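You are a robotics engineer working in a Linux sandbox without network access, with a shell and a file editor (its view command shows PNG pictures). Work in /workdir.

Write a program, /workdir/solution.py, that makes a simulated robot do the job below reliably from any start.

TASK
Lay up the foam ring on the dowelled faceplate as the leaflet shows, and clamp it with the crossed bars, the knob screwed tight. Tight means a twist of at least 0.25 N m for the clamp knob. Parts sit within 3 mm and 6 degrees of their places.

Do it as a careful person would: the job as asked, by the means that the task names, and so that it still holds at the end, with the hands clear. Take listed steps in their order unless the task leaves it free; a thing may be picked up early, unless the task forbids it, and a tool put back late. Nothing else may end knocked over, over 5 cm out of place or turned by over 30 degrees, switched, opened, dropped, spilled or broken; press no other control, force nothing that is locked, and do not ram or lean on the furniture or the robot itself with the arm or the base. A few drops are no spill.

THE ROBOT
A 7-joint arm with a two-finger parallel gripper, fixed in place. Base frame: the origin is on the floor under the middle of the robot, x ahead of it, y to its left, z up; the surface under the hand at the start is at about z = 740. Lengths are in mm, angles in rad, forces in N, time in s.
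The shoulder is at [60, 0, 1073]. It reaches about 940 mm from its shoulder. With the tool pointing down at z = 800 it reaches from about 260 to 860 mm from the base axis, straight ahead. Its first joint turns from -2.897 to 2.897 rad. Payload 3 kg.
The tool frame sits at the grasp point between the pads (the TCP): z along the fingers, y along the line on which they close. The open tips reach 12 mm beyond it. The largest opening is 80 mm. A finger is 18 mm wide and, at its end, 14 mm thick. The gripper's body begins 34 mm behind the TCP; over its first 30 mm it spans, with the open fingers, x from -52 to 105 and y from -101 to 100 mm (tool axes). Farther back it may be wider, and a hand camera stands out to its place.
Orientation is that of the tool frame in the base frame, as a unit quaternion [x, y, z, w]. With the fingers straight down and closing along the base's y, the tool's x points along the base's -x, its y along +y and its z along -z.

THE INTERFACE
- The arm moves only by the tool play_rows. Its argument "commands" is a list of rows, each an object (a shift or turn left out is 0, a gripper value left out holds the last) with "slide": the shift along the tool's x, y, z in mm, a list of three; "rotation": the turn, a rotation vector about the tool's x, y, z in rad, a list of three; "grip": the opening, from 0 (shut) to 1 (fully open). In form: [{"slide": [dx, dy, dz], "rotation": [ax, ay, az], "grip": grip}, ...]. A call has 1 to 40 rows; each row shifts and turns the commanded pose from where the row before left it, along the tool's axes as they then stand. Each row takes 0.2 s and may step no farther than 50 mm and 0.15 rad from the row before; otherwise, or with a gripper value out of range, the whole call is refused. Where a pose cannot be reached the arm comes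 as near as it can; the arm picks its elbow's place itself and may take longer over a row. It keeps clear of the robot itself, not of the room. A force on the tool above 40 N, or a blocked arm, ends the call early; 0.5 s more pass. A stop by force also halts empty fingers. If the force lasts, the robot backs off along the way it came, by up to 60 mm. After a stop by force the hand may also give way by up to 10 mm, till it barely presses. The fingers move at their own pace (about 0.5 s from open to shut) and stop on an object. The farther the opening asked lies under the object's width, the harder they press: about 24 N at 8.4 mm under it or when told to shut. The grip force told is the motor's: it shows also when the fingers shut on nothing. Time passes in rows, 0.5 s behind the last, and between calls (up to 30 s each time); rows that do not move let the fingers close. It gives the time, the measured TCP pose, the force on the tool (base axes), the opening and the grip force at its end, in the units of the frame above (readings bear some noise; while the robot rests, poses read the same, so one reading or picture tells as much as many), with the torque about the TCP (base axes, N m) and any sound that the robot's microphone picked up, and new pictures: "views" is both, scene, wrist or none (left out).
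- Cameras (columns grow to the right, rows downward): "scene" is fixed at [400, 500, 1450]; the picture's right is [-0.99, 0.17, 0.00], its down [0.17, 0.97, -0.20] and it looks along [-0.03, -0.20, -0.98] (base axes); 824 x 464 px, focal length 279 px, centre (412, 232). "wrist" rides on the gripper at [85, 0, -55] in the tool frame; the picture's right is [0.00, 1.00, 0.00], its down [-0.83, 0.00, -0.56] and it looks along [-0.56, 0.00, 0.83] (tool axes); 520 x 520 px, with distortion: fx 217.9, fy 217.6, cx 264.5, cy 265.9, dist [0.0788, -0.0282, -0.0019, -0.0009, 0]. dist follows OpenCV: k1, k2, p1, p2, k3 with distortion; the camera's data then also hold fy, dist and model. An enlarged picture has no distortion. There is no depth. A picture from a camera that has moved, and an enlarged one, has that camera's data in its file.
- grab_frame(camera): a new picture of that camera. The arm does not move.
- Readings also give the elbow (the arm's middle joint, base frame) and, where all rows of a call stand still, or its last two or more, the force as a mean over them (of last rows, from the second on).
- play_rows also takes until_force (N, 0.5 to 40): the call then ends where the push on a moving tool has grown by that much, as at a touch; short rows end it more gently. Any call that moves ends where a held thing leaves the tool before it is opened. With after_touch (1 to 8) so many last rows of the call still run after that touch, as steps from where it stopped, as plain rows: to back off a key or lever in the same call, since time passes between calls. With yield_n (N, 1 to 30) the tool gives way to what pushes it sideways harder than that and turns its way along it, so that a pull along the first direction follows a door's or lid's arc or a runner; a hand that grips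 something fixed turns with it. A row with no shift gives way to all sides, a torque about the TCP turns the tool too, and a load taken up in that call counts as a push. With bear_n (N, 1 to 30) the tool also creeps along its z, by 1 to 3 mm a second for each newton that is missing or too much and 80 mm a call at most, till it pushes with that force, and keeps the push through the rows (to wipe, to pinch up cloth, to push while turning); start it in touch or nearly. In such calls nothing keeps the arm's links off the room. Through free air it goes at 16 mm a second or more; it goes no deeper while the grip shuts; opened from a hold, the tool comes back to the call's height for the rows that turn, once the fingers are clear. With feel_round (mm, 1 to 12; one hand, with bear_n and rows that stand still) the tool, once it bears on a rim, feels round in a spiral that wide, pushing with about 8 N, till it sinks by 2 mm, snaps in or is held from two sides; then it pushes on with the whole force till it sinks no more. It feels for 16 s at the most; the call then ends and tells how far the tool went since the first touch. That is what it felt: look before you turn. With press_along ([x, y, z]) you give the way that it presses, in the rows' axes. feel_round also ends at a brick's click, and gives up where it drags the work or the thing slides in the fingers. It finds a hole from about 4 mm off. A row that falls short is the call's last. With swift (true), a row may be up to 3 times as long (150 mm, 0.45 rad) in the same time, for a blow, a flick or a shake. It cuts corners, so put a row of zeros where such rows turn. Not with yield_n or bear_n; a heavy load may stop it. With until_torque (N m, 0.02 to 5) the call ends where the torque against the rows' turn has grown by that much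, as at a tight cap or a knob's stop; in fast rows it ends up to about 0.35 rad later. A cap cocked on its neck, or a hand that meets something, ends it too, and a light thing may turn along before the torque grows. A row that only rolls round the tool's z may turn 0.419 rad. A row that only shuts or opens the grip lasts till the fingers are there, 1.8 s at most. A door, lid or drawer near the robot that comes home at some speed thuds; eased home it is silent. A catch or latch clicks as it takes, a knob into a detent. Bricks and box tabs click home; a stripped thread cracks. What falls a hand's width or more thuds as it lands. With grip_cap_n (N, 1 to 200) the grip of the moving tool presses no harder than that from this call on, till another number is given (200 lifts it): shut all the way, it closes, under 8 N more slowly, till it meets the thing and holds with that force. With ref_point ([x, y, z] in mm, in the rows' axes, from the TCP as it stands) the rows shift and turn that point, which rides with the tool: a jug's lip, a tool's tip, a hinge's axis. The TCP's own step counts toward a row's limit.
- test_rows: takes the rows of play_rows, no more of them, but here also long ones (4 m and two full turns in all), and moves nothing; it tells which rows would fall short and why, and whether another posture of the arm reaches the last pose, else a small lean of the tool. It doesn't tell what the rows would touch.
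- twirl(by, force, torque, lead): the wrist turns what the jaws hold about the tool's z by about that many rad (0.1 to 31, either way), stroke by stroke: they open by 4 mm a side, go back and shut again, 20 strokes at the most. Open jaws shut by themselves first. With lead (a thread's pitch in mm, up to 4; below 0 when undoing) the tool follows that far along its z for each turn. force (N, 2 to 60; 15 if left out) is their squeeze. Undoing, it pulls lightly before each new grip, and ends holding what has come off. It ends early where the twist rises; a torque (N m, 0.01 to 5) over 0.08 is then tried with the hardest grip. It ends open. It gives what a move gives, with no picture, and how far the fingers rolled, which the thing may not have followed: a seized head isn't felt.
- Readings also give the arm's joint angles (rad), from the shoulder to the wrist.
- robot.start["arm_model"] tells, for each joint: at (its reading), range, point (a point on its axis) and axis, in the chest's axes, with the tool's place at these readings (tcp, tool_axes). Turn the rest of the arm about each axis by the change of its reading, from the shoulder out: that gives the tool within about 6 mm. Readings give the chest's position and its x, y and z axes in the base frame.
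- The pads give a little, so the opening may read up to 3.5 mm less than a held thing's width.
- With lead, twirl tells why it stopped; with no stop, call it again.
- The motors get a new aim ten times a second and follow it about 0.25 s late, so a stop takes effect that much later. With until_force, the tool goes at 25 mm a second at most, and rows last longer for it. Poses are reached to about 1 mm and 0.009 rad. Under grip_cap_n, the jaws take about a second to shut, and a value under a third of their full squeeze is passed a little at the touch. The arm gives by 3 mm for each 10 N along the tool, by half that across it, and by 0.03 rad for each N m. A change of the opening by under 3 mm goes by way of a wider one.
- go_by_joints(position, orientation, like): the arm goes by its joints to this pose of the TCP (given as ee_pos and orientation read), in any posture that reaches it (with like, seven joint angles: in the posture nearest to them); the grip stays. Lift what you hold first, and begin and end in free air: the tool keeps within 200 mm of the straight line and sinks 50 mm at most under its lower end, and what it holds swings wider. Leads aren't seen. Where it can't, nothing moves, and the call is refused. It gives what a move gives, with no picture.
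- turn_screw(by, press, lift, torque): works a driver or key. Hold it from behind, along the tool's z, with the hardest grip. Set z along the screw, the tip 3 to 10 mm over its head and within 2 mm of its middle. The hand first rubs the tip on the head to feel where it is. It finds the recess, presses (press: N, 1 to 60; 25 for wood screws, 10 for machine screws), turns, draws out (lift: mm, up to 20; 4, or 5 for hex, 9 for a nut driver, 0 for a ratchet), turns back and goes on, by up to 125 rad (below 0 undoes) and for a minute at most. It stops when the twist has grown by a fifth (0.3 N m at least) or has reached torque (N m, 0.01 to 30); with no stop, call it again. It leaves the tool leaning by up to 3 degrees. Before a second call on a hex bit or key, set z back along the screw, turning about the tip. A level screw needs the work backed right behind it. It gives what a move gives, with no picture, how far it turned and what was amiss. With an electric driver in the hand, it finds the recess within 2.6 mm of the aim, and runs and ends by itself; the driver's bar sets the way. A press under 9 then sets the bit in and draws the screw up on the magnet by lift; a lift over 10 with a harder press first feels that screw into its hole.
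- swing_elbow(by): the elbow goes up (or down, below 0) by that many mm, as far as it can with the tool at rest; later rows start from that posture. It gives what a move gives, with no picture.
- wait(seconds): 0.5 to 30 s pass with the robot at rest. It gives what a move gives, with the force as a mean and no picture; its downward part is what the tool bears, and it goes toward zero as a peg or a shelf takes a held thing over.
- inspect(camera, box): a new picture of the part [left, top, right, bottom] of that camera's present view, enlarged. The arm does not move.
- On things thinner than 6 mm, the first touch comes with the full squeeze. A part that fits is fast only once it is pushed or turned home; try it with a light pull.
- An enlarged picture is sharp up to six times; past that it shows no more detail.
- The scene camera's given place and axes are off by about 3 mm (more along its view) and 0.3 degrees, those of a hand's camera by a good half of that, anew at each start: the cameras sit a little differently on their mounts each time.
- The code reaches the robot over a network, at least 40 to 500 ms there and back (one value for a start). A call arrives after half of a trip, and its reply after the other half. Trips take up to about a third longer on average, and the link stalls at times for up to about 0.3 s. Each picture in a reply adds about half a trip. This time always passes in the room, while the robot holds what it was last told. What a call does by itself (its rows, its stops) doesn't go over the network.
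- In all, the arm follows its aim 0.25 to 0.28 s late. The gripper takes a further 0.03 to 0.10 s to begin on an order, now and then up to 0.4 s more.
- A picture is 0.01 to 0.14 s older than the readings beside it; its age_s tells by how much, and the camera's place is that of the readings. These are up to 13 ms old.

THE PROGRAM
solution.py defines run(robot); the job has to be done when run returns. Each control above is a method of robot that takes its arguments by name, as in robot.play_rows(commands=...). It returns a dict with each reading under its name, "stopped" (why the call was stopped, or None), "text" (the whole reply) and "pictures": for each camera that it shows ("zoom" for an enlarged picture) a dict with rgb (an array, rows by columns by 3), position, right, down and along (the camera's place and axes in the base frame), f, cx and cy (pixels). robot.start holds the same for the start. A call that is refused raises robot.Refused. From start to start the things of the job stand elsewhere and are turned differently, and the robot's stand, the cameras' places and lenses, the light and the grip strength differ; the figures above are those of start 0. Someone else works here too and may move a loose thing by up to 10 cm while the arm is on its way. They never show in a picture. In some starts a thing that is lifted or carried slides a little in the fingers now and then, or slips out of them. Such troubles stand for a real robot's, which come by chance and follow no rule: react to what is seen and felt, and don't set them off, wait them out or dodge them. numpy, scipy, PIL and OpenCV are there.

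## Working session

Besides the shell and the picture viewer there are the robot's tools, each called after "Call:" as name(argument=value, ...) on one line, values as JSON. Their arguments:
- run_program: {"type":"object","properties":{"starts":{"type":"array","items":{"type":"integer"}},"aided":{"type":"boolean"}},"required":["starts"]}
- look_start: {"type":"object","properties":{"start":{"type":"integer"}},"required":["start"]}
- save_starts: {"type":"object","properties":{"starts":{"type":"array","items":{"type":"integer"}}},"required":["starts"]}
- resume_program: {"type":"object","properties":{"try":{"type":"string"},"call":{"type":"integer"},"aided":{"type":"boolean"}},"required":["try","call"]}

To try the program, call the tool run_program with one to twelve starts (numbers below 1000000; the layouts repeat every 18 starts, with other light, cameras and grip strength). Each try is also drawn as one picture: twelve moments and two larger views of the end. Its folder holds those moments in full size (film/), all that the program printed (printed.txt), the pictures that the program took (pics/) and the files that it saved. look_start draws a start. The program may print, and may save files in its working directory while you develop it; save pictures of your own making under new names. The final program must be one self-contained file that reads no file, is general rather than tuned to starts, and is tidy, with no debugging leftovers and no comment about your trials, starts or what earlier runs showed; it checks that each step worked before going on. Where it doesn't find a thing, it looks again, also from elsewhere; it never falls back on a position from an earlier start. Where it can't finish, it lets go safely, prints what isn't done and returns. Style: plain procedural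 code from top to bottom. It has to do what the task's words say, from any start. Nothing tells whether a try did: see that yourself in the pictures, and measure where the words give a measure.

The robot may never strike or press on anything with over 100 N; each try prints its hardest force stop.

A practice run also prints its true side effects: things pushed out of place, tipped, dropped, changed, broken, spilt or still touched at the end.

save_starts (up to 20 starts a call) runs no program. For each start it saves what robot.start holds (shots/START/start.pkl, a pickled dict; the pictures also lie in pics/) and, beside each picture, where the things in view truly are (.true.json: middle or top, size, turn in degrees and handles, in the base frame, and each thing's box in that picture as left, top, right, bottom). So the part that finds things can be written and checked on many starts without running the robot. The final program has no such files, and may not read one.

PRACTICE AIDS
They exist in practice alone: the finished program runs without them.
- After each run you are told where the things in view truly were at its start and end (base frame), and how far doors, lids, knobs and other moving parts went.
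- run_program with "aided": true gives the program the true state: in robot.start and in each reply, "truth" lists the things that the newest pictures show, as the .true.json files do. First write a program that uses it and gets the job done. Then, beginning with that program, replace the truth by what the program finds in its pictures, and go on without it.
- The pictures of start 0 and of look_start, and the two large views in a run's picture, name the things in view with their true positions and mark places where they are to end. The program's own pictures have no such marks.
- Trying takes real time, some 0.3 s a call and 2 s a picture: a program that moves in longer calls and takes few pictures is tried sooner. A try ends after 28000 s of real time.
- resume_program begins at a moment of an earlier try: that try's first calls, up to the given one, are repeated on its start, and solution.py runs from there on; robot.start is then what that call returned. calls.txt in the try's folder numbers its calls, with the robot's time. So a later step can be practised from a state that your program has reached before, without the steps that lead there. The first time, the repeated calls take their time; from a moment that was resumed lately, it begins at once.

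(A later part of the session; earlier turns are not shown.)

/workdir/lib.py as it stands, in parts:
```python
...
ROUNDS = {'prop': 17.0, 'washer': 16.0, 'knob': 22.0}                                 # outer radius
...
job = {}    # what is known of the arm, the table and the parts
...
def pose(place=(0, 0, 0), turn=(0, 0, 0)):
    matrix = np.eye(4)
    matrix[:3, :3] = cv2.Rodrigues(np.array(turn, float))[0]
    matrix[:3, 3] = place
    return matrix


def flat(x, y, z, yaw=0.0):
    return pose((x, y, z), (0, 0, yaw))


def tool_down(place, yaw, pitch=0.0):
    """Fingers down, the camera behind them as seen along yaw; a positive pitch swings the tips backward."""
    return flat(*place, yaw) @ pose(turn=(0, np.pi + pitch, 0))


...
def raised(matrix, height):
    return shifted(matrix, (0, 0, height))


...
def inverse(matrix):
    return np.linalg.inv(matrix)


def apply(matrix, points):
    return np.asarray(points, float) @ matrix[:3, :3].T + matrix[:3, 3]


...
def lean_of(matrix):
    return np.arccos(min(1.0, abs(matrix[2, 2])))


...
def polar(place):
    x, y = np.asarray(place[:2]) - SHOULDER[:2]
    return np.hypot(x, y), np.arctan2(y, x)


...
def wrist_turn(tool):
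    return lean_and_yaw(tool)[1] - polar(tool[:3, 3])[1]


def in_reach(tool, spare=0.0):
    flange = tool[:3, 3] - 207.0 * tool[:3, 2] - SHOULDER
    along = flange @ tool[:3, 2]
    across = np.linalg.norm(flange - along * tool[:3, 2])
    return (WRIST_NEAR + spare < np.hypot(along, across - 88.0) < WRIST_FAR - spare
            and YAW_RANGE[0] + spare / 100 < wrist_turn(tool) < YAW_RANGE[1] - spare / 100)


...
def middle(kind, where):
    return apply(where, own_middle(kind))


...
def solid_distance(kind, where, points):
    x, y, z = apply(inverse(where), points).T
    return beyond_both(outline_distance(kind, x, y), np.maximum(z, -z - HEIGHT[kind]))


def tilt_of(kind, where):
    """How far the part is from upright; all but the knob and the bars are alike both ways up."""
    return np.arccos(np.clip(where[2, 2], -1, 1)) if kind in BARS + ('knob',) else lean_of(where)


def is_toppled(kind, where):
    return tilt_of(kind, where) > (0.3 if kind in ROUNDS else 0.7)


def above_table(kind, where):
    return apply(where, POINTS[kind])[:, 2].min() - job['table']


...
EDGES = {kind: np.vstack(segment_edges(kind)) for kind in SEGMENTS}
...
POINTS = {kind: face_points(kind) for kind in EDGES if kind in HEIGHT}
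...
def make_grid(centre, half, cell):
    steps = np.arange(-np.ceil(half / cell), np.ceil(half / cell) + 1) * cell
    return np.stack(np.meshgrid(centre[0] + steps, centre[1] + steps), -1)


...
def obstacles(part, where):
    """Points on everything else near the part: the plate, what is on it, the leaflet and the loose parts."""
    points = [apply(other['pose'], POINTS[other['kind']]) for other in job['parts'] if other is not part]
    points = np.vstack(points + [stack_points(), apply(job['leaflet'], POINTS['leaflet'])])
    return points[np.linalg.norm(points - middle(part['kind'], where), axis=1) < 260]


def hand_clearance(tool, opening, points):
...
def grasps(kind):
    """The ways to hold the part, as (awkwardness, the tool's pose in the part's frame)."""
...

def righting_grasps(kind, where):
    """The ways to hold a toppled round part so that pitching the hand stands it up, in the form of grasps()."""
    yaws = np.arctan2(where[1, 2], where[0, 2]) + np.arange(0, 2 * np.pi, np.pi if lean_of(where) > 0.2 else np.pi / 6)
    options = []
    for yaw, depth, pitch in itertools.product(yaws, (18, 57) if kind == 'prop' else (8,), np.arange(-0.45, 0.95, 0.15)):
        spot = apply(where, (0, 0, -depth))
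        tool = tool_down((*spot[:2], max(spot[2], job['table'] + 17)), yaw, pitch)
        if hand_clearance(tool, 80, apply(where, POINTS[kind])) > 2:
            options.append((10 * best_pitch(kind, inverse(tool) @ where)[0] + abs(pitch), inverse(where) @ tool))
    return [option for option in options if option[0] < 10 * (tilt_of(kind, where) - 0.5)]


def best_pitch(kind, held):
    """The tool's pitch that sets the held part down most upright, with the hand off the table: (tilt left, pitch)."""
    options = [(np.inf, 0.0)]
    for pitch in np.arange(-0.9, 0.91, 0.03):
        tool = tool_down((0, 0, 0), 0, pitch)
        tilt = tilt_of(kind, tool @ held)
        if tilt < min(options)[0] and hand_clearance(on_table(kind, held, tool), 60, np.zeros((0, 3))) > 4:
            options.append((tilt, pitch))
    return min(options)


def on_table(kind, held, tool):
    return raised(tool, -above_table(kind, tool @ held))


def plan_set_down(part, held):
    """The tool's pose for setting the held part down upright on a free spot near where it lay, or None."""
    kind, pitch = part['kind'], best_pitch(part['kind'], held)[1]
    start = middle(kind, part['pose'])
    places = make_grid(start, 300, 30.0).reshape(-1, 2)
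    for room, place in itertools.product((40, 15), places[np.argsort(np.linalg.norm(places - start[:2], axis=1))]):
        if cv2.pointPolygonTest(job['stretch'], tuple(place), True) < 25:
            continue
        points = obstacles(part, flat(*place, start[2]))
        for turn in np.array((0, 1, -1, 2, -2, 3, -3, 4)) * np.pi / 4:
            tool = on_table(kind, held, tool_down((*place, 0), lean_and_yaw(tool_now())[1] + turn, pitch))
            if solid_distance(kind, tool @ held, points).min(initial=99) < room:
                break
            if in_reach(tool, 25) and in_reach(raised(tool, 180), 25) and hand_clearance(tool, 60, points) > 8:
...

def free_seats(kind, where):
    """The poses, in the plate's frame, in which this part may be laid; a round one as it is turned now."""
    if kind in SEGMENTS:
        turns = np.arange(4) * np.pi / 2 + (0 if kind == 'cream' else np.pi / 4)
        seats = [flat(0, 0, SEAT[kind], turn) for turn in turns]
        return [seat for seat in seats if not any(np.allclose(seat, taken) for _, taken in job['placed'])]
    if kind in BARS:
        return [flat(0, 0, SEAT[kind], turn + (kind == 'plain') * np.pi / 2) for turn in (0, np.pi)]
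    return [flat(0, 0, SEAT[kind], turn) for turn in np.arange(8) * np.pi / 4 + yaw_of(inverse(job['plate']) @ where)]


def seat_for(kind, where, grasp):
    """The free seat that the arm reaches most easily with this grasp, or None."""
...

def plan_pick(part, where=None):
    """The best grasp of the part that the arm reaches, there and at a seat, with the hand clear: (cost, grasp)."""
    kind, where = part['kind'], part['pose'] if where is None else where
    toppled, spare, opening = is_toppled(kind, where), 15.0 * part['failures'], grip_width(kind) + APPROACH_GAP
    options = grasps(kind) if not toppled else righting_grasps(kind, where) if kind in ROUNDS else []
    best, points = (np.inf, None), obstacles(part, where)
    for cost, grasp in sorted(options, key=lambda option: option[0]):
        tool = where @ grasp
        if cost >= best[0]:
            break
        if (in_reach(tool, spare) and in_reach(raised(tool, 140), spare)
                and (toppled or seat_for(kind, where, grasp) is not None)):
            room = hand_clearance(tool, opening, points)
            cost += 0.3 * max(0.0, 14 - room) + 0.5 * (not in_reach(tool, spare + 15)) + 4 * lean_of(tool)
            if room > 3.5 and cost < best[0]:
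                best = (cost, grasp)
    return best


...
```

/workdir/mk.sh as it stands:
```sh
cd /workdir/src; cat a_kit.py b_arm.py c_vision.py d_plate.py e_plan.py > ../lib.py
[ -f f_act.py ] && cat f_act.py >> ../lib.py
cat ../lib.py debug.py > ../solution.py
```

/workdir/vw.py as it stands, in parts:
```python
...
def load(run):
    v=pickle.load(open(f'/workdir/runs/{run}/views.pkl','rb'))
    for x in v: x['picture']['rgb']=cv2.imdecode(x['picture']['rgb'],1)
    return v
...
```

```bash
cd /workdir && cat src/f_act.py; cat src/debug.py
```

```text
# ---------------------------------------------------------------- picking up

def creep(target, step, force):
    """Moves slowly to the target, but stops at a touch of that force. Tells whether it got there."""
    return follow([target], step, until_force=force)


def apart(kind, a, b):
    """The farthest that a point of the part lies apart in these two poses."""
    points = np.array([(0, 0, 0), (0, 0, -HEIGHT[kind])]) if kind in ROUNDS else EDGES[kind][::7, :3]
    return np.linalg.norm(apply(a, points) - apply(b, points), axis=1).max()


def look_closely(part):
    """Measures the part from where the hand is. If it is no longer there, looks round for it."""
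    kind = part['kind']
    view = take_view(surroundings(kind, part['pose'], 25))
    where, met = fit_lying(view, kind, part['pose'])
    if met > 0.55 and colour_share(view, kind, colour_map(view, kind, job['grey']), where) > 0.5:
        part['pose'] = where
        return True
    forget(part)
    search_near(middle(kind, where))
    return False


def search_near(place):
    update_parts(look_over(place, 330), place, 280)


def slide(part, shift, tool):
    """Draws the part along the table under the light touch of the shut fingers."""
    before = part['pose']
    if not go_to(raised(tool, HOVER), opening=0):
        part['failures'] += 1
        return
    if not look_closely(part) or apart(part['kind'], before, part['pose']) > 5:
        return
    if creep(raised(tool, 5), 4.0, 4) and not creep(raised(tool, -5), 1.0, 3):
        pressed = raised(job['aim'], -1.0)
        follow([pressed, shifted(pressed, shift)], 8.0)
    follow([raised(tool_now(), HOVER)])
    part['pose'] = shifted(part['pose'], (tool_now()[:3, 3] - tool[:3, 3]) * (1, 1, 0))
    search_near(middle(part['kind'], part['pose']))


def slide_free(part):
    """Slides the part toward where it can be picked. Tells whether there was a way to try."""
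    plan = plan_slide(part)
    if plan is not None:
        slide(part, *plan)
    return plan is not None


def descend(tool):
    return creep(backed(tool, 22), 4.0, 6) and creep(backed(tool, 3), 3.0, 6) and creep(tool, 1.5, 6)


def has_slipped():
    return 'left the tool' in (job['reading']['stopped'] or '')


def is_holding(kind):
    return abs(job['reading']['opening'] - grip_width(kind)) < 4.5 and not has_slipped()


def first_hold(part, tool):
    """How the part sits in the fingers while it still lies there. Notes by how much fit_held misjudges its distance."""
    kind, now = part['kind'], inverse(tool_now())
    held = shifted(now @ part['pose'], (0, -apply(now, tool[:3, 3])[1], 0))
    view, job['misjudged'] = take_view(), np.zeros(3)
    where, met = fit_shape(view, kind, tool_now() @ held, (1.5, 1.5, 0, 0, 0, 0.03), (2, 1.2, 0.8, 0.6))
    if met > 0.7 and tilt_of(kind, where) < 0.01:
        held = now @ where
        seen = fit_held(view, kind, held)
        if seen is not None and apart(kind, seen, held) < 6:
            job['misjudged'] = middle(kind, seen) - middle(kind, held)
    return held


def pick(part, grasp):
    """Takes up the part. Gives its pose in the tool's frame, or None."""
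    kind, opening = part['kind'], grip_width(part['kind']) + APPROACH_GAP
    before = part['pose']
    if not go_to(backed(before @ grasp, HOVER), opening=opening):
        part['failures'] += 1
        return None
    if not look_closely(part) or apart(kind, before, part['pose']) > 3:
        return None
    tool = part['pose'] @ grasp
    if descend(tool):
        set_grip(0)
        if is_holding(kind):
            forget(part)
            return first_hold(part, tool)
        set_grip(opening)
    part['failures'] += 0.5
    follow([backed(tool_now(), HOVER)])
    search_near(middle(kind, part['pose']))
    return None


def set_down(kind, tool):
    """Sets the held part on the table, with the tool at about this pose, and lets go."""
    if go_to(raised(tool, HOVER), hanging=HEIGHT[kind]) and creep(raised(tool, 8), 4.0, 4):
        creep(raised(tool, -4), 1.0, 3)
    let_go(kind)


def stand_up(part, held):
    """Sets a toppled part that is now in the fingers down again, as upright as the hand can turn it."""
    tool = plan_set_down(part, held)
    set_down(part['kind'], tool_now() if tool is None else tool)
    search_near(tool_now()[:3, 3])


# ---------------------------------------------------------------- laying on

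def entry_height(kind):
    """How far above its seat the part is when its hole meets the pin's tip."""
    depth = HEIGHT[kind] / 2 if kind == 'blue' else HEIGHT[kind]
    return (DOWEL_HEIGHT if kind in SEGMENTS else STUD_HEIGHT) + depth - SEAT[kind]


def release_height(kind, tool):
    """How far above its seat the part must be let go, since the hand cannot pass the stud."""
    points = stack_points()
    for height in np.arange(0.5, entry_height(kind)):
        if hand_clearance(raised(tool, height), grip_width(kind) + RELEASE_GAP, points) > 2:
            return height
    return entry_height(kind)


def slid_poses(kind, held):
    """The poses that the part may have slid to between the pads."""
    for along, down, pitch in itertools.product(range(-16, 17, 4), (-4, 0, 4, 8, 12), (0, -0.1, 0.1, -0.22, 0.22)):
        if kind in SEGMENTS:
            yield pose((0, 0, down), (0, pitch, 0)) @ held @ flat(0, 0, 0, along / 85)
        else:
            yield pose((along, 0, down), (0, pitch, 0)) @ held


def fit_held(view, kind, held):
    """How the part sits in the fingers, or None if the picture doesn't show it there."""
    tool, view = shifted(tool_now(), tool_now()[:3, :3] @ job['misjudged']), dict(view, solids=[])
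    leeway, spans = (2, 2, 1, 0.02, 0.02, 0.03), (3, 2, 1.2, 0.8, 0.6)
    where, met = fit_shape(view, kind, tool @ held, leeway, spans)
    if met < 0.8 or apart(kind, where, tool @ held) > 4:
        rough = [fit_shape(view, kind, tool @ slid, (3, 3, 3, 0.05, 0.05, 0.05), (3, 1.5))
                 for slid in slid_poses(kind, held)]
        for guess, _ in sorted(rough, key=lambda fit: -fit[1])[:8]:
            other, other_met = fit_shape(view, kind, guess, leeway, spans[1:])
            if other_met > met + 0.02:
                where, met = other, other_met
    return inverse(tool) @ where if met > 0.6 else None


def plate_in_place(view):
    """Tells whether the picture shows the plate where it is held to be, and follows a slight shift."""
    where, met = fit_shape(view, 'plate', job['plate'], (3, 3, 0, 0, 0, 0.03), (3, 2, 1.2, 0.8))
    if met > 0.55 and apart('plate', where, job['plate']) > 1.2:
        job['plate'] = where
    return met > 0.4


def tool_at_seat(kind, seat, held):
    return job['plate'] @ seat @ inverse(held)


def line_up(kind, tool, held):
    """Brings the held part's middle just over its pins, by short steps that each correct the last."""
    point = middle(kind, held)
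    for height in (9, 5, 3, 2.2, 1.6, 2.2, 1.6, 2.2):
        if not creep(raised(tool, entry_height(kind) + height), 3.0, 5):
            return False
        if height < 4 and np.linalg.norm((apply(tool_now(), point) - apply(tool, point))[:2]) < 0.45:
            break
    return True


def lower_onto_pins(kind, tool, outward):
    """Lowers the held part over its pins, feeling round where it sticks. Tells whether it may now be let go."""
    entry, end = tool[2, 3] + entry_height(kind), tool[2, 3] + release_height(kind, tool)
    for nudge in NUDGES:
        way = shifted(tool, (*nudge, 0))
        if any(nudge):
            follow([raised(job['aim'], 2), at_height(way, job['aim'][2, 3] + 2)], 2.0)
        if tool_now()[2, 3] > entry - 4:
            creep(at_height(way, entry - 6), 1.5, 4)
        if tool_now()[2, 3] < entry - 4 and is_holding(kind):
            creep(at_height(shifted(way, outward), end), 2.0, 6)
        if tool_now()[2, 3] < end + 3 or not is_holding(kind):
            break
    return tool_now()[2, 3] < end + 3 and is_holding(kind)


def set_on_thread(tool):
    creep(raised(job['aim'], -14), 1.0, 3)
    return tool_now()[2, 3] < tool[2, 3] + entry_height('knob') - 2


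def turn_knob():
    """Turns the knob down its thread. Tells whether the twist rose to the torque asked for."""
    for _ in range(6):
        reply = job['robot'].twirl(by=25, force=15, torque=KNOB_TORQUE, lead=THREAD_PITCH)
        note(reply)
        if reply['stopped']:
            return 'torque' in reply['stopped']
    return False


def reach_knob(seat):
    """Brings the open fingers round the knob that stands on the stud. Tells whether that worked."""
    view = take_view(surroundings('knob', job['plate'] @ seat, 30))
    fits = [fit_shape(view, 'knob', raised(job['plate'] @ seat, z), (1, 1, 3, 0, 0, 0)) for z in range(0, 17, 4)]
    where, met = max(fits, key=lambda fit: fit[1])
    tool = tool_down(where[:3, 3] + GRASP_HEIGHT['knob'] * UP, polar(where[:3, 3])[1] + np.mean(YAW_RANGE))
    return met > 0.55 and go_to(raised(tool, HOVER), opening=grip_width('knob') + APPROACH_GAP) and descend(tool)


def screw_tight(seat):
    """Screws the knob down, taking a new grip if need be. Tells whether it is tight and stands on the washer."""
    for _ in range(3):
        if not is_holding('knob') and not reach_knob(seat):
            return False
        tight = turn_knob()
        let_go('knob')
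        if tight and is_seated('knob', seat):
            return True
    return False


def sits_well(kind, held):
    """Tells whether the part is held so that it can be laid on, and the knob so that it can be turned."""
    if kind == 'knob':
        return np.linalg.norm(apply(held, (0, 0, -14))[:2]) < 2.0 and lean_of(held) < 0.04
    return True


def bring_onto_pins(kind, held, seat):
    """Carries the held part to its seat. Gives how it is held, and whether it is on its pins, ready to be let go."""
    for _ in range(5):
        above = raised(tool_at_seat(kind, seat, held), entry_height(kind) + (16 if kind in SEGMENTS else 26))
        if not go_to(above, hanging=HEIGHT[kind]) or not is_holding(kind):
            break
        view = take_view()
        measured = fit_held(view, kind, held)
        if measured is None:
            break
        moved, held = apart(kind, measured, held), measured
        view['solids'].append((kind, tool_now() @ held))
        if not plate_in_place(view) or not sits_well(kind, held):
            break
        if moved > 5:
            continue
        outward = (job['plate'] @ seat)[:3, 0] * (kind in SEGMENTS)
        tool = shifted(tool_at_seat(kind, seat, held), 0.2 * outward)
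        if line_up(kind, tool, held):
            if set_on_thread(tool) if kind == 'knob' else lower_onto_pins(kind, tool, 0.8 * outward):
                return held, True
        if not is_holding(kind):
            break
        follow([at_height(job['aim'], above[2, 3])], 10.0)
    return held, False


def let_go(kind):
    set_grip(grip_width(kind) + RELEASE_GAP)
    follow([raised(job['aim'], 20)], 10.0)
    follow([raised(job['aim'], 45)] * 3)


def put_back(part, held):
    set_down(part['kind'], part['pose'] @ inverse(held))


def ease_outward(kind, seat, side, hung, depth):
    """Presses lightly on a segment and draws it outward on its dowels, beside one that hangs over that seat."""
    where, height = job['plate'] @ seat, 40 if hung is seat else 0
    angles = (0.52 * side, 0.6 * side, 0.0) if kind == 'cream' else (0.0,)
    spots = apply(where, [(SEGMENTS[kind][0] - 12) * direction(angle) for angle in angles])
    points = np.vstack([stack_points()] + [apply(raised(job['plate'] @ hung, 25), POINTS[kind])] * (hung is not seat))
    tool = plan_press(spots, yaw_of(where), height * UP, points[points[:, 2] > where[2, 3] + 5])
    if tool is None or not go_to(raised(tool, height + 12), opening=0):
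        return
    creep(raised(tool, -4), 1.5, 2.5)
    pressed, outward = raised(job['aim'], -depth), 4 * where[:3, 0]
    follow([pressed, shifted(pressed, outward), shifted(pressed, outward + 8 * UP)], 1.5)
    follow([at_height(tool, job['plate'][2, 3] + 165)] * 3)


def settle(kind, seat):
    """Frees a segment that hangs on a neighbour's edge or sticks on the way down. Tells whether it then sits."""
    neighbours = [other for name, other in job['placed'] if name == kind and angle_between(seat, other) < 2]
    for side, depth in ((1, 1.5), (-1, 2.5), (1, 3.5), (-1, 3.5)):
        for other in neighbours:
            ease_outward(kind, other, np.sign(yaw_of(inverse(other) @ seat)), seat, depth)
        ease_outward(kind, seat, side, seat, depth)
        if is_seated(kind, seat):
            return True
    return False


def seen_on_seat(kind, seat):
    view = take_view()
    plate_in_place(dict(view, solids=view['solids'] + [(kind, job['plate'] @ seat)]))
    where, met = fit_shape(view, kind, job['plate'] @ seat, (0.7, 0.7, 2, 0.015, 0.015, 0.015), (3, 2, 1.2, 0.8))
    off = np.linalg.norm(middle(kind, where) - middle(kind, job['plate'] @ seat))
    return met > 0.55 and off < 3.0 and apart(kind, where, job['plate'] @ seat) < 5


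def is_seated(kind, seat):
    """Tells whether the part is seen on its seat, from where the hand is or else from above the plate."""
    if seen_on_seat(kind, seat):
        return True
    go_to(plate_stand(job['plate'], 0.0, 0.3, 215, 0), opening=80)
    return seen_on_seat(kind, seat)


def finish_seating(kind, seat):
    """Leaves the part that is on its pins in its final place. Tells whether that worked."""
    if kind == 'knob':
        return screw_tight(seat)
    return is_seated(kind, seat) or kind in SEGMENTS and settle(kind, seat)


def fetch(kind):
    """Takes up a part of this kind, after sliding one free if need be. Gives (part, its seat, how it is held)."""
    for _ in range(14):
        if kind in missing_kinds():
            survey(lambda: kind not in missing_kinds())
        parts = [part for part in job['parts'] if part['kind'] == kind]
        plans = [plan for plan in ((*plan_pick(part), part) for part in parts) if plan[1] is not None]
        if plans:
            _, grasp, part = max(plans, key=lambda plan: plan[0])
            held = pick(part, grasp)
            if held is not None and is_toppled(kind, part['pose']):
                stand_up(part, held)
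            elif held is not None:
                return part, seat_for(kind, part['pose'], grasp), held
        elif not any(slide_free(part) for part in parts):
            break
    return None, None, None


def fell_on_pins(kind, seat):
    """Tells whether a part that is no longer in the fingers is seen on its pins."""
    go_to(plate_stand(job['plate'], 0.0, 0.3, 215, 0), opening=80)
    view = take_view(surroundings('plate', job['plate'], 20))
    heights = np.arange(0, entry_height(kind), 4.0)
    fits = [fit_shape(view, kind, raised(job['plate'] @ seat, z), (1, 1, 3, 0.05, 0.05, 0.02), (3, 2, 1.2, 0.8))
            for z in heights]
    return max(met for _, met in fits) > 0.65


def do_step(kind):
    """Lays one part of this kind on the plate. Tells whether it sits there."""
    for _ in range(5):
        part, seat, held = fetch(kind)
        if part is None:
            return False
        job['carried'] = (part, held)
        held, on_pins = bring_onto_pins(kind, held, seat)
        job['carried'], place = None, tool_now()[:3, 3]
        if on_pins:
            if kind != 'knob':
                let_go(kind)
        elif is_holding(kind):
            put_back(part, held)
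        else:
            let_go(kind)
            on_pins = fell_on_pins(kind, seat)
        if on_pins:
            if not finish_seating(kind, seat):
                return False
            job['placed'].append((kind, seat))
            return True
        if not follow_plate():
            return False
        search_near(place)
        search_near(middle(kind, part['pose']))
    return False


def look_round():
    """Finds the plate, the leaflet and the parts. Tells whether the work can begin."""
    if not locate_plate():
        return False
    survey(lambda: job['leaflet'] is not None and not missing_kinds())
    points = [apply(part['pose'], POINTS[part['kind']]) for part in job['parts']]
    points.append(apply(job['plate'], POINTS['plate']))
    job['stretch'] = cv2.convexHull(np.vstack(points)[:, :2].astype(np.float32))
    return job['leaflet'] is not None


def run(robot):
    job.update(robot=robot, table=TABLE_GUESS, mount=np.eye(4), leaflet=None, stretch=None, parts=[], placed=[],
               carried=None)
    note(robot.start)
    try:
        if look_round():
            while steps_left() and do_step(steps_left()[0]):
                pass
    except robot.Refused as refusal:
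        print('A call was refused:', refusal)
        if job['carried']:
            put_back(*job['carried'])
    follow([at_height(job['aim'], max(job['aim'][2, 3], travel_height(60)))])
    print('Not done: ' + ', '.join(steps_left()) if steps_left() else 'The ring is laid up and clamped tight.')


# ---- development hooks
import pickle as _pickle, time as _time, sys as _sys, copy as _copy
np.set_printoptions(precision=2, suppress=True, linewidth=200)
_views, _log, _calls = [], [], [0]
def _say(*a):
    _log.append('%4d %6.1f ' % (_calls[0], job['reading']['t']) + ' '.join(str(x) for x in a))
def _state():
    s = {k: job[k] for k in job if k not in ('robot', 'reading', 'parts')}
    s['parts'] = [{k: p[k] for k in p if k != 'view'} for p in job['parts']]
    return _copy.deepcopy(s)
_make_view = make_view
def make_view(picture, on_hand):
    view = _make_view(picture, on_hand)
    view['n'] = len(_views)
    _views.append(dict(picture=dict(picture), on_hand=on_hand, reading={k: job['reading'][k] for k in ('t', 'ee_pos', 'orientation', 'opening')},
                       job=_state(), call=_calls[0], fits=[], by=_sys._getframe(2).f_code.co_name))
    _views[-1]['picture']['rgb'] = cv2.imencode('.png', picture['rgb'])[1]
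    _say('VIEW', view['n'], _views[-1]['by'])
    return view
_fit_shape = fit_shape
def fit_shape(view, kind, guess, *a, **k):
    where, met = _fit_shape(view, kind, guess, *a, **k)
    by = _sys._getframe(1).f_code.co_name
    if by == 'fit_lying':
        by = _sys._getframe(2).f_code.co_name
    if by not in ('find_parts', 'fallen_guesses', 'fit_plate', 'follow_plate', 'fell_on_pins', 'reach_knob', '<listcomp>', '<genexpr>') and not (by == 'fit_held' and len(a[1]) < 5):
        _views[view['n']]['fits'].append((kind, guess, where, met))
        d = inverse(guess @ pose(own_middle(kind))) @ where @ pose(own_middle(kind))
        _say('  fit', by, kind, 'met %.2f' % met, d[:3, 3], np.degrees(turn_of(d)), 'at', middle(kind, where))
    return where, met
def _wrap(name, show):
    f = globals()[name]
    def g(*a, **k):
        r = f(*a, **k)
        t = show(r, *a, **k)
        if t is not None:
            _say(name, t)
        return r
    globals()[name] = g
def _err(target):
    t = tool_now()
    return 'z %.1f err %s rot %s F %s' % (t[2, 3], t[:3, 3] - target[:3, 3], 1000 * turn_of(t @ inverse(target)), job['reading']['force'])
_wrap('creep', lambda r, target, *a: '%s %s' % (r, _err(target)))
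_wrap('follow', lambda r, path, *a, **k: None if r or 'changed by as much' in str(job['reading']['stopped']) else 'SHORT %s | %s' % (_err(path[-1]), str(job['reading']['stopped'])[:50]))
_wrap('set_grip', lambda r, o: '%.1f -> %.1f' % (o, r))
_wrap('pick', lambda r, part, grasp: '%s %s lean %.2f turn %.2f r %.0f' % (part['kind'], r is not None, lean_of(grasp), wrist_turn(part['pose'] @ grasp), polar((part['pose'] @ grasp)[:3, 3])[0]))
_wrap('slide', lambda r, part, shift, tool: '%s %s lean %.2f' % (part['kind'], shift, lean_of(tool)))
_wrap('do_step', lambda r, kind: '%s %s ==========' % (kind, r))
_wrap('update_parts', lambda r, *a: 'missing %s n %d' % (missing_kinds(), len(job['parts'])))
_wrap('calibrate', lambda r, *a: 'met %.2f plate %s yaw %.2f mount %s %s' % (r, job['plate'][:3, 3], np.degrees(yaw_of(job['plate'])), job['mount'][:3, 3], 1000 * turn_of(job['mount'])))
_wrap('lower_onto_pins', lambda r, kind, tool, o: '%s entry %.1f %s' % (r, tool[2, 3] + entry_height(kind), _err(tool)))
def _held(r, view, kind, held):
    if r is None: return 'NONE'
    _views[view['n']]['held'] = (kind, held, r)
    d = r @ inverse(held)
    if apart(kind, r, held) > 3:
        _views[view['n']]['fits'] = [(kind, None, tool_now() @ r, 0)]
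        return 'SLID %s shift %s turn %s met %.2f' % (kind, d[:3, 3], np.degrees(turn_of(d)), edges_met(dict(view, solids=[]), kind, tool_now() @ r))
_wrap('fit_held', _held)
_wrap('is_seated', lambda r, *a: None if r else 'NOT SEATED')
_wrap('seen_on_seat', lambda r, *a: None if r else 'UNSEEN')
_wrap('fell_on_pins', lambda r, *a: 'FELL %s' % r)
_wrap('stand_up', lambda r, part, held: 'STAND UP tilt %.2f -> %s' % (tilt_of(part['kind'], part['pose']), best_pitch(part['kind'], held)))
_wrap('first_hold', lambda r, *a: 'misjudged %s' % job['misjudged'])
_wrap('find_parts', lambda r, view, kind, c, h, fallen: 'FALLEN %s %s' % (kind, [(middle(kind, w), round(tilt_of(kind, w), 2), round(edges_met(view, kind, w), 2)) for w in r]) if fallen and not _views[view['n']]['fits'].extend((kind, w, w, 0) for w in r) else None)
_wrap('settle', lambda r, *a: 'SETTLE %s' % r)
_wrap('put_back', lambda r, *a: 'PUT BACK')
_wrap('look_closely', lambda r, p: None if r else 'GONE ' + p['kind'])
_wrap('plate_in_place', lambda r, p: None if r else 'PLATE GONE')
_states = []
_do_step = do_step
def do_step(kind):
    _states.append((_calls[0], kind, _state()))
    return _do_step(kind)
_RESUME = None
if _RESUME:
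    def look_round():
        _calls[0], _, state = _pickle.loads(_RESUME)
        job.update(state)
        for p in job['parts']: p['view'] = None
        return True
class _Robot:
    def __init__(self, robot):
        self._r, self.start, self.Refused = robot, robot.start, robot.Refused
    def __getattr__(self, name):
        def call(**k):
            r = getattr(self._r, name)(**k)
            _calls[0] += 1
            if 'feel_round' in k:
                _say('FEEL', repr(r['text']))
            if name == 'wait':
                _say('WAIT', job['reading']['ee_pos'], r['ee_pos'], job['reading']['joint angles'], r['joint angles'])
            if name == 'twirl':
                _say(name, k, {x: r[x] for x in r if x in ('ee_pos', 'force', 'ft_torque', 'opening', 'stopped', 'heard', 'strokes', 'fingers rolled')}, '')
            elif r.get('heard'):
                _say('HEARD', r['heard'])
            return r
        return call
_run = run
def run(robot):
    t0 = _time.process_time()
    try:
        _run(_Robot(robot))
    finally:
        _pickle.dump(_views, open('views.pkl', 'wb'))
        _pickle.dump(_states, open('states.pkl', 'wb'))
        open('log.txt', 'w').write('\n'.join(_log) + '\n')
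        print('cpu', round(_time.process_time() - t0), 'views', len(_views), 'placed', len(job['placed']))
```

```bash
cd /workdir && cat t5.py off.py resume.py resumev.py ev.sh; cat simplan.py
```

```text
from off import *
import time
V=vw.load('024_start9'); ims=[]
for i,x in enumerate(V):
    if x['call']<33 or x['by']!='look_over' or len(ims)>5: continue
    v=view_of(x); t=time.time()
    c=np.array([633,405,760.])
    F=find_parts(v,'prop',c,280,True)
    print(i,round(time.time()-t,1),[(apply(w,(0,0,-37.5)),round(tilt_of('prop',w),2),round(edges_met(v,'prop',w),2)) for w in F])
    ims.append(draw(x,v,[('prop',w) for w in F]))
    if F:
        part=dict(kind='prop',pose=F[0],failures=0); t=time.time()
        cost,g=plan_pick(part); print('   plan',cost,round(time.time()-t,1), None if g is None else (lean_of(F[0]@g),best_pitch('prop',inverse(g))))
        if g is not None: t=time.time(); print('   set',plan_set_down(part,inverse(g))[:3,3],round(time.time()-t,1))
vw.sheet(ims,'pics/v.png',3,520)
import vw, numpy as np, lib
from lib import *
np.set_printoptions(precision=2, suppress=True, linewidth=200)
def view_of(x):
    job.update(x['job']); job['reading']=x['reading']
    return make_view(x['picture'],x['on_hand'])
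def draw(x,view,fits,scale=2):
    im=cv2.resize(x['picture']['rgb'],None,fx=scale,fy=scale,interpolation=cv2.INTER_CUBIC)
    for kind,where in fits:
        e=open_edges(view,kind,where); m=match_edges(view,e,where,1.0)
        if m is None: continue
        p=project(view,apply(where,e[m['seen'],:3]))[0]
        for q,a in zip(p,m['agrees']): cv2.circle(im,tuple(np.round(((q+0.5)*scale-0.5)*16).astype(int)),20,(0,255,0) if a else (255,0,0),-1,cv2.LINE_AA,4)
    return im
import sys,pickle,os
os.system('sh /workdir/mk.sh')
S=pickle.load(open(f'/workdir/runs/{sys.argv[1]}/states.pkl','rb'))
st=[s for s in S if len(s[2]['placed'])==int(sys.argv[2])][0]
s=open('/workdir/solution.py').read().replace('_RESUME = None','_RESUME = '+repr(pickle.dumps(st)))
open('/workdir/solution.py','w').write(s); print('resume at call',st[0],st[1])
import sys,pickle,os,vw
os.system('sh /workdir/mk.sh')
x=vw.load(sys.argv[1])[int(sys.argv[2])]
st=(x['call'],x['fits'],x['job'])
s=open('/workdir/solution.py').read()
s+='''
def _run(robot):
    _calls[0], fits, state = _pickle.loads(%r)
    job.update(state, robot=robot)
    for p in job['parts']: p['view'] = None
    job['reading'] = robot.start if 'ee_pos' in robot.start else robot.wait(seconds=0.5)
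'''%pickle.dumps(st)+''.join('    '+l+'\n' for l in sys.stdin.read().splitlines())
open('/workdir/solution.py','w').write(s); print('resume at call',st[0])
for d in "$@"; do echo "== $d $(tail -1 /workdir/runs/$d/printed.txt)"; grep -E "SLID|STAND|FALLEN|FELL|UNSEEN|SETTLE|NONE|NOT SEATED|PUT BACK|GONE|SHORT|HEARD|slide |lower_onto_pins False|do_step .* False" /workdir/runs/$d/log.txt | cut -c1-${W:-170} | head -${N:-14}; done
import pickle,sys,time,numpy as np
from lib import *
L=pickle.load(open('layouts.pkl','rb'))
def sim(plate,parts):
    job.update(table=740.,plate=plate,leaflet=plate@flat(285,0,-21),placed=[],parts=[dict(kind=k,pose=p,failures=0) for k,p in parts])
    pts=np.vstack([apply(p,EDGES[k][:,:3]) for k,p in parts]+[apply(plate,EDGES['rim'][:,:3])])
    job['stretch']=cv2.convexHull(pts[:,:2].astype(np.float32))
    log=[]
    for kind in STEPS:
        c=[p for p in job['parts'] if p['kind']==kind]
        if not c: log.append('?'+kind); continue
        plans=[(plan_pick(p),p) for p in c]
        ok=[x for x in plans if x[0][1] is not None]
        if not ok:
            p=c[0]; s=plan_slide(p)
            if s is None: log.append(f'FAIL {kind} r={polar(middle(kind,p["pose"]))[0]:.0f}'); forget(p); continue
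            log.append(f'slide {kind} r={polar(middle(kind,p["pose"]))[0]:.0f} d={np.linalg.norm(s[0]):.0f} lean={lean_of(s[1]):.1f}')
            p['pose']=shifted(p['pose'],s[0]); ok=[(plan_pick(p),p)]
        (cost,g),p=max(ok,key=lambda x:x[0][0])
        if cost>2.5: log.append(f'{kind} c={cost:.1f} l={lean_of(g):.2f} room={hand_clearance(p["pose"]@g,grip_width(kind)+13,obstacles(p,p["pose"])):.0f}')
        job['placed'].append((kind,seat_for(kind,p['pose'],g))); forget(p)
    return log
if __name__=='__main__':
  for i,(plate,parts) in enumerate(L):
    t=time.time(); log=sim(plate,parts); print(i,f'{time.time()-t:.0f}s','; '.join(log))
```

```bash
cd /workdir && ls runs; for d in runs/*/; do if [ -f $d/log.txt ]; then awk -v d=$d '/do_step .* True/{n++} /left the tool|SLID/{print d, "placed", n+0, substr($0,1,150)}' $d/log.txt; fi; done | head -60
```

```text
002_start14
003_start14
004_start14
005_start9
006_start14
007_start14
008_start14
009_start7
010_start0
010_start7
011_start14
012_start0
012_start14
013_start0
013_start1
013_start2
013_start3
013_start4
013_start5
014_start1
015_start1
016_start1
017_start1
018_start2
019_start3
020_start1
021_start1
021_start2
021_start3
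021_start5
021_start6
021_start7
022_start7
023_start1
023_start7
024_start2
024_start5
024_start6
024_start7
024_start8
024_start9
runs/013_start0/ placed 9  205  383.6 fit_held SLID pink shift [-3.51 -0.43  4.71] turn [0.21 0.36 4.06] met 1.00
runs/013_start0/ placed 13  294  546.1 fit_held SLID plain shift [ 0.41 -0.89  0.84] turn [-0.21 -3.07 -0.09] met 1.00
runs/013_start4/ placed 13  319  524.5 fit_held SLID plain shift [12.06 -0.82  0.63] turn [-0.26 -0.22 -0.08] met 0.99
runs/021_start1/ placed 14  305  518.3 fit_held SLID blue shift [-1.27  0.37  1.64] turn [-0.07 -0.42 -0.07] met 0.92
runs/021_start1/ placed 14  318  534.0 fit_held SLID blue shift [-0.34 -0.3  -0.22] turn [-0.68  5.72 -0.38] met 0.86
runs/021_start1/ placed 15  339  574.8 fit_held SLID washer shift [-2.49  0.63  1.34] turn [-0.28 -0.53  0.03] met 0.91
runs/021_start2/ placed 4  112  209.5 follow SHORT z 933.5 err [ 0.65 -0.48 -1.17] rot [3.41 2.89 2.09] F [0.1, 0.7, 0.5] | stopped in row 4: the held thing left the tool; the 
runs/021_start2/ placed 7  209  389.0 fit_held SLID cream shift [-0.02 -1.8   5.78] turn [-0.39 -0.43  0.51] met 0.99
runs/021_start2/ placed 14  495  929.9 fit_held SLID blue shift [ 0.09 -0.21 -0.35] turn [-0.78  1.   -0.08] met 0.94
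runs/021_start5/ placed 0   56  182.3 follow SHORT z 908.6 err [-0.93  1.   56.72] rot [-0.52 -2.39 -2.56] F [0.9, -0.2, -0.7] | stopped in row 21: the held thing left the tool
runs/021_start6/ placed 10  429  919.5 fit_held SLID pink shift [-1.82  1.8   0.44] turn [-0.68 -0.18 -0.35] met 0.93
runs/021_start7/ placed 1  150  348.9 fit_held SLID green shift [-0.6   1.98 -0.44] turn [-0.39 -0.42 -1.05] met 1.00
runs/021_start7/ placed 4  326  712.6 follow SHORT z 934.5 err [ 3.62 -1.4   0.53] rot [-3.96  0.54 -2.55] F [1.4, -0.5, 0.4] | stopped in row 4: the held thing left the tool; 
runs/021_start7/ placed 6  418  906.5 follow SHORT z 897.4 err [ -1.05  -3.64 -36.57] rot [ 3.62 -7.41  2.89] F [1.6, -0.5, -1.8] | stopped in row 4: the held thing left the to
runs/021_start7/ placed 7  454  978.6 fit_held SLID cream shift [-0.61 -1.06  6.5 ] turn [ 0.01 -0.19  0.42] met 1.00
runs/024_start2/ placed 5  133  242.4 fit_held SLID cream shift [ 0.92 -0.68  3.16] turn [-0.19 -0.44  0.  ] met 0.99
runs/024_start2/ placed 6  153  275.0 fit_held SLID cream shift [ 0.23 -0.75  2.9 ] turn [ 0.14 -0.97  0.66] met 0.98
runs/024_start2/ placed 13  321  557.5 fit_held SLID plain shift [-0.73 -0.92  1.37] turn [-0.12 -4.55 -0.26] met 0.99
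runs/024_start2/ placed 14  341  595.6 fit_held SLID blue shift [-1.74 -0.    1.55] turn [ 0.12 -7.57 -0.12] met 0.93
runs/024_start5/ placed 12  266  561.4 fit_held SLID pink shift [ 0.96  1.07 11.  ] turn [ 0.1  -0.32 -0.75] met 0.95
runs/024_start7/ placed 5  154  325.3 follow SHORT z 933.2 err [ 0.86 -1.88 -0.78] rot [ 6.22 -0.83  0.69] F [0.6, -0.9, 0.5] | stopped in row 4: the held thing left the tool; 
runs/024_start7/ placed 6  196  404.3 fit_held SLID cream shift [-1.31 -0.54 -0.02] turn [-0.12 -0.04  2.23] met 0.99
runs/024_start7/ placed 7  217  441.4 fit_held SLID cream shift [0.3  0.69 2.65] turn [-0.39 -0.27 -0.15] met 0.98
runs/024_start7/ placed 9  258  513.0 fit_held SLID pink shift [1.62 0.34 1.19] turn [ 1.15  1.03 -3.4 ] met 0.99
runs/024_start7/ placed 10  280  551.8 fit_held SLID pink shift [0.71 0.93 4.15] turn [-0.09 -2.91  2.49] met 1.00
runs/024_start7/ placed 12  332  639.3 fit_held SLID pink shift [-1.   -0.61  6.41] turn [-0.22 -0.25  0.26] met 0.95
runs/024_start7/ placed 14  383  743.7 fit_held SLID blue shift [-0.81  0.54  0.03] turn [-0.06 -3.13 -0.05] met 0.86
runs/024_start7/ placed 15  416  808.7 fit_held SLID washer shift [-2.76  0.34  1.82] turn [ 0.19 -0.15 -0.01] met 0.95
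runs/024_start8/ placed 0   30   72.2 fit_held SLID prop shift [-3.52 -0.5   1.28] turn [-0.4   1.25  0.  ] met 0.91
runs/024_start8/ placed 14  369  688.7 fit_held SLID blue shift [-2.81 -0.17  0.95] turn [ 0.13 -0.33  0.55] met 0.82
runs/024_start9/ placed 0   28   73.7 follow SHORT z 982.4 err [ 2.04 -1.38 -1.02] rot [ 5.99  4.02 -0.01] F [0.3, -1.0, -0.5] | stopped in row 4: the held thing left the tool;
```

```bash
cd /workdir && cp -r src src_bak3 && python3 - <<'E'
import re
p='src/e_plan.py'; s=open(p).read()
a=s.index('def righting_grasps'); b=s.index('def free_seats')
s=s[:a]+'''def righting_grasps(kind, where):
    """The ways to hold a toppled round part so that pitching the hand stands it up, in the form of grasps()."""
    yaws = np.arctan2(where[1, 2], where[0, 2]) + np.arange(0, 2 * np.pi, np.pi if lean_of(where) > 0.2 else np.pi / 6)
    options = []
    for yaw, depth, pitch in itertools.product(yaws, (14, 61) if kind == 'prop' else (8,), np.arange(-0.45, 0.95, 0.15)):
        spot = apply(where, (0, 0, -depth))
        tool = tool_down((*spot[:2], max(spot[2], job['table'] + 17)), yaw, pitch)
        if hand_clearance(tool, 80, apply(where, POINTS[kind])) > 2:
            tilt, pitch = best_pitch(kind, inverse(tool) @ where)
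            if tilt < tilt_of(kind, where) - 0.5:
                options.append((30 * tilt + 4 * abs(pitch), inverse(where) @ tool))
    return options


def best_pitch(kind, held):
    """The tool's pitch that sets the held part down most upright, with the hand off the table: (tilt left, pitch)."""
    options = [(np.inf, 0.0)]
    for pitch in sorted(np.arange(-0.9, 1.4, 0.03), key=abs):
        tool = tool_down((0, 0, 0), 0, pitch)
        tilt = max(0.08, tilt_of(kind, tool @ held))
        if tilt < min(options)[0] and hand_clearance(on_table(kind, held, tool), 60, np.zeros((0, 3))) > 6:
            options.append((tilt, pitch))
    return min(options)


def on_table(kind, held, tool):
    return raised(tool, -above_table(kind, tool @ held))


def set_down_poses(part, held):
    """Poses of the tool for setting the held part down upright on a free spot, the roomy and near ones first."""
    kind, pitch = part['kind'], best_pitch(part['kind'], held)[1]
    start = middle(kind, part['pose'])
    places = make_grid(start, 450, 30.0).reshape(-1, 2)
    places = [place for place in places if cv2.pointPolygonTest(job['stretch'], tuple(place), True) > 20]
    places.sort(key=lambda place: np.linalg.norm(place - start[:2]) + 2 * abs(polar(place)[0] - 520))
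    for room, place in itertools.product((40, 20), places):
        points = obstacles(part, flat(*place, start[2]))
        if np.linalg.norm(points[:, :2] - place, axis=1).min(initial=99) < ROUNDS[kind] + room:
            continue
        for turn in (0.0, 0.6, -0.6, 1.2, -1.2):
            tool = on_table(kind, held, tool_down((*place, 0), polar(place)[1] + turn + 2.4 * (pitch > 0), pitch))
            if in_reach(tool, 25) and in_reach(raised(tool, 180), 25) and hand_clearance(tool, 60, points) > 6:
                yield tool


'''+s[b:]
s=s.replace('''        if (in_reach(tool, spare) and in_reach(raised(tool, 140), spare)
                and (toppled or seat_for(kind, where, grasp) is not None)):
            room = hand_clearance(tool, opening, points)
            cost += 0.3 * max(0.0, 14 - room) + 0.5 * (not in_reach(tool, spare + 15)) + 4 * lean_of(tool)
            if room > 3.5 and cost < best[0]:
                best = (cost, grasp)
''','''        if in_reach(tool, spare) and in_reach(raised(tool, 140), spare):
            room = hand_clearance(tool, opening, points)
            cost += 0.3 * max(0.0, 14 - room) + 0.5 * (not in_reach(tool, spare + 15)) + 4 * lean_of(tool)
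            if room > 3.5 and cost < best[0] and has_goal(part, where, grasp):
                best = (cost, grasp)
''')
s=s.replace('''def plan_pick(''','''def has_goal(part, where, grasp):
    """Tells whether the part, held so, can be brought to a seat or, if it has toppled, stood up."""
    if is_toppled(part['kind'], where):
        return next(set_down_poses(part, inverse(grasp)), None) is not None
    return seat_for(part['kind'], where, grasp) is not None


def plan_pick(''')
open(p,'w').write(s)
E
sh mk.sh; cat > t6.py <<'E'
import pickle,sys,time,numpy as np
from lib import *
np.set_printoptions(precision=2, suppress=True, linewidth=200)
L=pickle.load(open('layouts.pkl','rb'))
rng=np.random.default_rng(1)
for i,(plate,parts) in enumerate(L):
  for rep in range(3):
    job.update(table=740.,plate=plate,leaflet=plate@flat(285,0,-21),placed=[],parts=[dict(kind=k,pose=p,failures=0) for k,p in parts])
    pts=np.vstack([apply(p,EDGES[k][:,:3]) for k,p in parts]+[apply(plate,EDGES['rim'][:,:3])])
    job['stretch']=cv2.convexHull(pts[:,:2].astype(np.float32))
    c=[p for p in job['parts'] if p['kind']=='prop']
    if not c: continue
    part=c[0]; o=part['pose'][:3,3].copy()
    for k in range(200):
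        w=flat(o[0]+rng.normal()*45,o[1]+rng.normal()*45,757,rng.uniform(0,6.28))@pose(turn=(0,np.pi/2,0))@pose((0,0,37.5))
        if solid_distance('prop',w,obstacles(part,w)).min()>0: break
    part['pose']=w; t=time.time()
    cost,g=plan_pick(part)
    gap=solid_distance('prop',w,obstacles(part,w)).min()
    if g is None: print(i,'NONE r=%.0f gap %.0f'%(polar(w[:3,3])[0],gap),'%.1fs'%(time.time()-t)); continue
    tool=next(set_down_poses(part,inverse(g)))
    print(i,'r=%.0f gap %.0f cost %.1f pick lean %.2f turn %.2f ->'%(polar(w[:3,3])[0],gap,cost,lean_of(w@g),wrist_turn(w@g)),np.array(best_pitch('prop',inverse(g))),'r=%.0f turn %.1f d=%.0f'%(polar(tool[:3,3])[0],wrist_turn(tool),np.linalg.norm(tool[:2,3]-w[:2,3])),'%.1fs'%(time.time()-t))
E
python3 t6.py
```

```text
0 r=665 gap 18 cost 14.9 pick lean 0.45 turn 2.87 -> [ 0.31 -0.81] r=634 turn 1.2 d=60 2.4s
0 NONE r=685 gap 39 0.5s
0 NONE r=654 gap 52 0.5s
1 r=779 gap 32 cost 11.0 pick lean 0.15 turn -1.22 -> [0.08 1.35] r=515 turn 2.4 d=437 1.3s
1 r=752 gap 23 cost 11.4 pick lean 0.75 turn 1.94 -> [ 0.08 -0.75] r=769 turn 0.6 d=474 1.2s
1 NONE r=764 gap 30 0.5s
2 r=681 gap 24 cost 16.7 pick lean 0.30 turn 2.58 -> [0.4  0.87] r=584 turn 2.4 d=417 1.1s
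2 r=686 gap 40 cost 13.2 pick lean 0.00 turn -1.15 -> [0.19 1.38] r=487 turn 2.4 d=351 2.0s
2 r=644 gap 27 cost 11.1 pick lean 0.60 turn -1.54 -> [ 0.16 -0.81] r=658 turn 1.2 d=30 1.0s
3 NONE r=709 gap 9 0.5s
3 r=741 gap 12 cost 9.5 pick lean 0.15 turn -1.74 -> [0.08 1.35] r=753 turn 1.8 d=366 1.1s
3 NONE r=712 gap 10 0.5s
4 r=584 gap 38 cost 11.2 pick lean 0.15 turn 0.24 -> [0.08 1.35] r=502 turn 2.4 d=319 1.8s
4 r=695 gap 36 cost 10.9 pick lean 0.15 turn -0.97 -> [0.08 1.35] r=474 turn 2.4 d=379 2.1s
4 NONE r=704 gap 29 0.5s
5 r=645 gap 42 cost 10.6 pick lean 0.30 turn 1.67 -> [0.08 1.2 ] r=640 turn 1.2 d=67 2.0s
5 r=648 gap 50 cost 9.7 pick lean 0.15 turn -1.52 -> [0.08 1.35] r=638 turn 1.8 d=404 2.4s
5 r=644 gap 16 cost 8.4 pick lean 0.15 turn -0.83 -> [0.08 1.35] r=644 turn 1.8 d=426 2.7s
6 r=455 gap 6 cost 8.5 pick lean 0.15 turn 3.08 -> [0.08 1.35] r=579 turn 1.2 d=150 1.9s
6 r=637 gap 31 cost 14.3 pick lean 0.00 turn -0.68 -> [0.19 1.38] r=575 turn 1.2 d=443 2.2s
6 r=565 gap 5 cost 8.4 pick lean 0.30 turn 2.27 -> [0.08 1.2 ] r=587 turn 2.4 d=319 0.9s
7 r=590 gap 21 cost 12.1 pick lean 0.00 turn -1.21 -> [0.19 1.38] r=634 turn 2.4 d=446 2.0s
7 r=603 gap 1 cost 26.8 pick lean 0.15 turn 0.89 -> [ 0.67 -0.75] r=690 turn -0.0 d=124 3.6s
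7 r=580 gap 35 cost 10.6 pick lean 0.15 turn 1.49 -> [0.08 1.35] r=601 turn 1.2 d=60 1.5s
8 r=620 gap 4 cost 8.6 pick lean 0.15 turn 2.14 -> [0.08 1.35] r=312 turn 1.8 d=335 2.3s
8 r=649 gap 36 cost 12.2 pick lean 0.60 turn 1.22 -> [ 0.16 -0.81] r=625 turn 1.2 d=95 0.7s
8 r=663 gap 6 cost 15.2 pick lean 0.45 turn 0.33 -> [ 0.31 -0.81] r=616 turn 1.2 d=90 0.6s
9 r=749 gap 26 cost 10.2 pick lean 0.15 turn 1.11 -> [0.08 1.35] r=530 turn 2.4 d=391 1.4s
9 r=675 gap 28 cost 10.0 pick lean 0.15 turn -1.40 -> [0.08 1.35] r=726 turn 1.8 d=95 1.1s
9 NONE r=762 gap 30 0.5s
10 r=748 gap 12 cost 19.4 pick lean 0.15 turn 2.94 -> [0.34 1.38] r=728 turn 1.8 d=365 2.0s
10 NONE r=791 gap 11 1.1s
10 r=754 gap 5 cost 10.6 pick lean 0.15 turn 1.93 -> [0.08 1.35] r=456 turn 3.0 d=300 1.5s
11 r=559 gap 21 cost 12.1 pick lean 0.00 turn 0.07 -> [0.19 1.38] r=747 turn 1.8 d=497 2.2s
11 r=685 gap 21 cost 8.8 pick lean 0.15 turn 0.39 -> [0.08 1.35] r=756 turn 1.8 d=395 1.1s
11 NONE r=554 gap 14 0.5s
12 NONE r=712 gap 26 0.5s
12 r=728 gap 16 cost 24.5 pick lean 0.30 turn 1.74 -> [0.49 1.38] r=462 turn 2.4 d=361 1.6s
12 r=722 gap 4 cost 24.3 pick lean 0.30 turn 1.81 -> [0.49 1.38] r=690 turn 2.4 d=446 2.2s
13 r=826 gap 9 cost 12.4 pick lean 0.60 turn 2.80 -> [ 0.16 -0.81] r=754 turn 0.6 d=95 2.6s
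13 r=828 gap 1 cost 10.9 pick lean 0.30 turn -0.34 -> [0.08 1.2 ] r=555 turn 2.4 d=319 1.8s
13 r=760 gap 17 cost 9.1 pick lean 0.30 turn -1.47 -> [0.08 1.2 ] r=721 turn 2.4 d=67 2.0s
14 NONE r=562 gap 2 0.6s
14 r=630 gap 3 cost 17.5 pick lean 0.30 turn 1.59 -> [0.4  0.87] r=434 turn 2.4 d=212 3.5s
14 r=626 gap 2 cost 21.8 pick lean 0.30 turn 0.32 -> [ 0.49 -0.78] r=507 turn -0.0 d=192 0.7s
15 r=662 gap 18 cost 21.6 pick lean 0.30 turn 0.35 -> [ 0.49 -0.78] r=669 turn 1.2 d=42 0.8s
15 r=673 gap 30 cost 8.4 pick lean 0.15 turn 3.06 -> [0.08 1.35] r=457 turn 2.4 d=300 1.9s
15 r=619 gap 4 cost 13.5 pick lean 0.00 turn -0.79 -> [0.19 1.38] r=444 turn 2.4 d=272 2.8s
16 r=708 gap 19 cost 16.8 pick lean 0.45 turn 0.24 -> [ 0.31 -0.81] r=687 turn 1.2 d=67 1.2s
16 r=649 gap 29 cost 16.7 pick lean 0.30 turn 2.25 -> [0.4  0.87] r=470 turn 1.8 d=576 7.1s
16 r=672 gap 2 cost 8.7 pick lean 0.15 turn 2.89 -> [0.08 1.35] r=493 turn 2.4 d=324 2.6s
17 r=756 gap 2 cost 11.4 pick lean 0.15 turn -0.27 -> [0.08 1.35] r=686 turn 1.8 d=212 2.1s
17 r=653 gap 28 cost 8.4 pick lean 0.15 turn 0.03 -> [0.08 1.35] r=681 turn 1.8 d=300 2.5s
17 r=634 gap 19 cost 17.0 pick lean 0.45 turn 1.06 -> [ 0.31 -0.81] r=678 turn -1.2 d=60 3.0s
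```

View /workdir/start0/pics/000_scene.png

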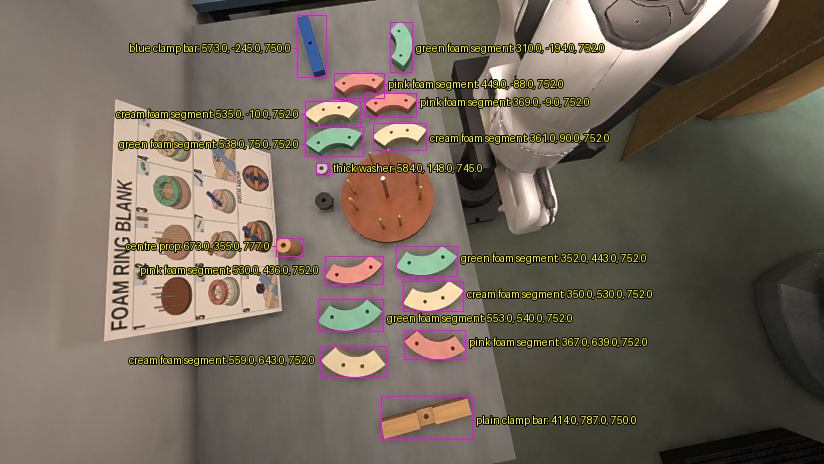

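```bash
cd /workdir && cat > t7.py <<'E'
import pickle,numpy as np,cv2
from lib import *
L=pickle.load(open('layouts.pkl','rb'))
ims=[]
for i,(plate,parts) in enumerate(L):
    im=np.full((300,500,3),255,np.uint8)
    def px(p): return np.c_[250-p[:,1]/4,270-p[:,0]/4].astype(np.int32)
    for k,p in parts+[('plate',plate),('leaflet',plate@flat(285,0,-21))]:
        col=dict(green=(0,160,0),cream=(100,200,220),pink=(180,100,255),prop=(0,0,255),blue=(255,0,0)).get(k,(90,90,90))
        for q in px(apply(p,POINTS[k])): cv2.circle(im,tuple(q),1,col,-1)
    cv2.circle(im,(250,255),20,(0,0,0),1); cv2.putText(im,str(i),(5,20),0,0.7,(0,0,0))
    ims.append(im)
cv2.imwrite('pics/v.png',np.vstack([np.hstack(ims[j:j+3]) for j in range(0,12,3)]))
E
python3 t7.py
```

```text
(no output)
```

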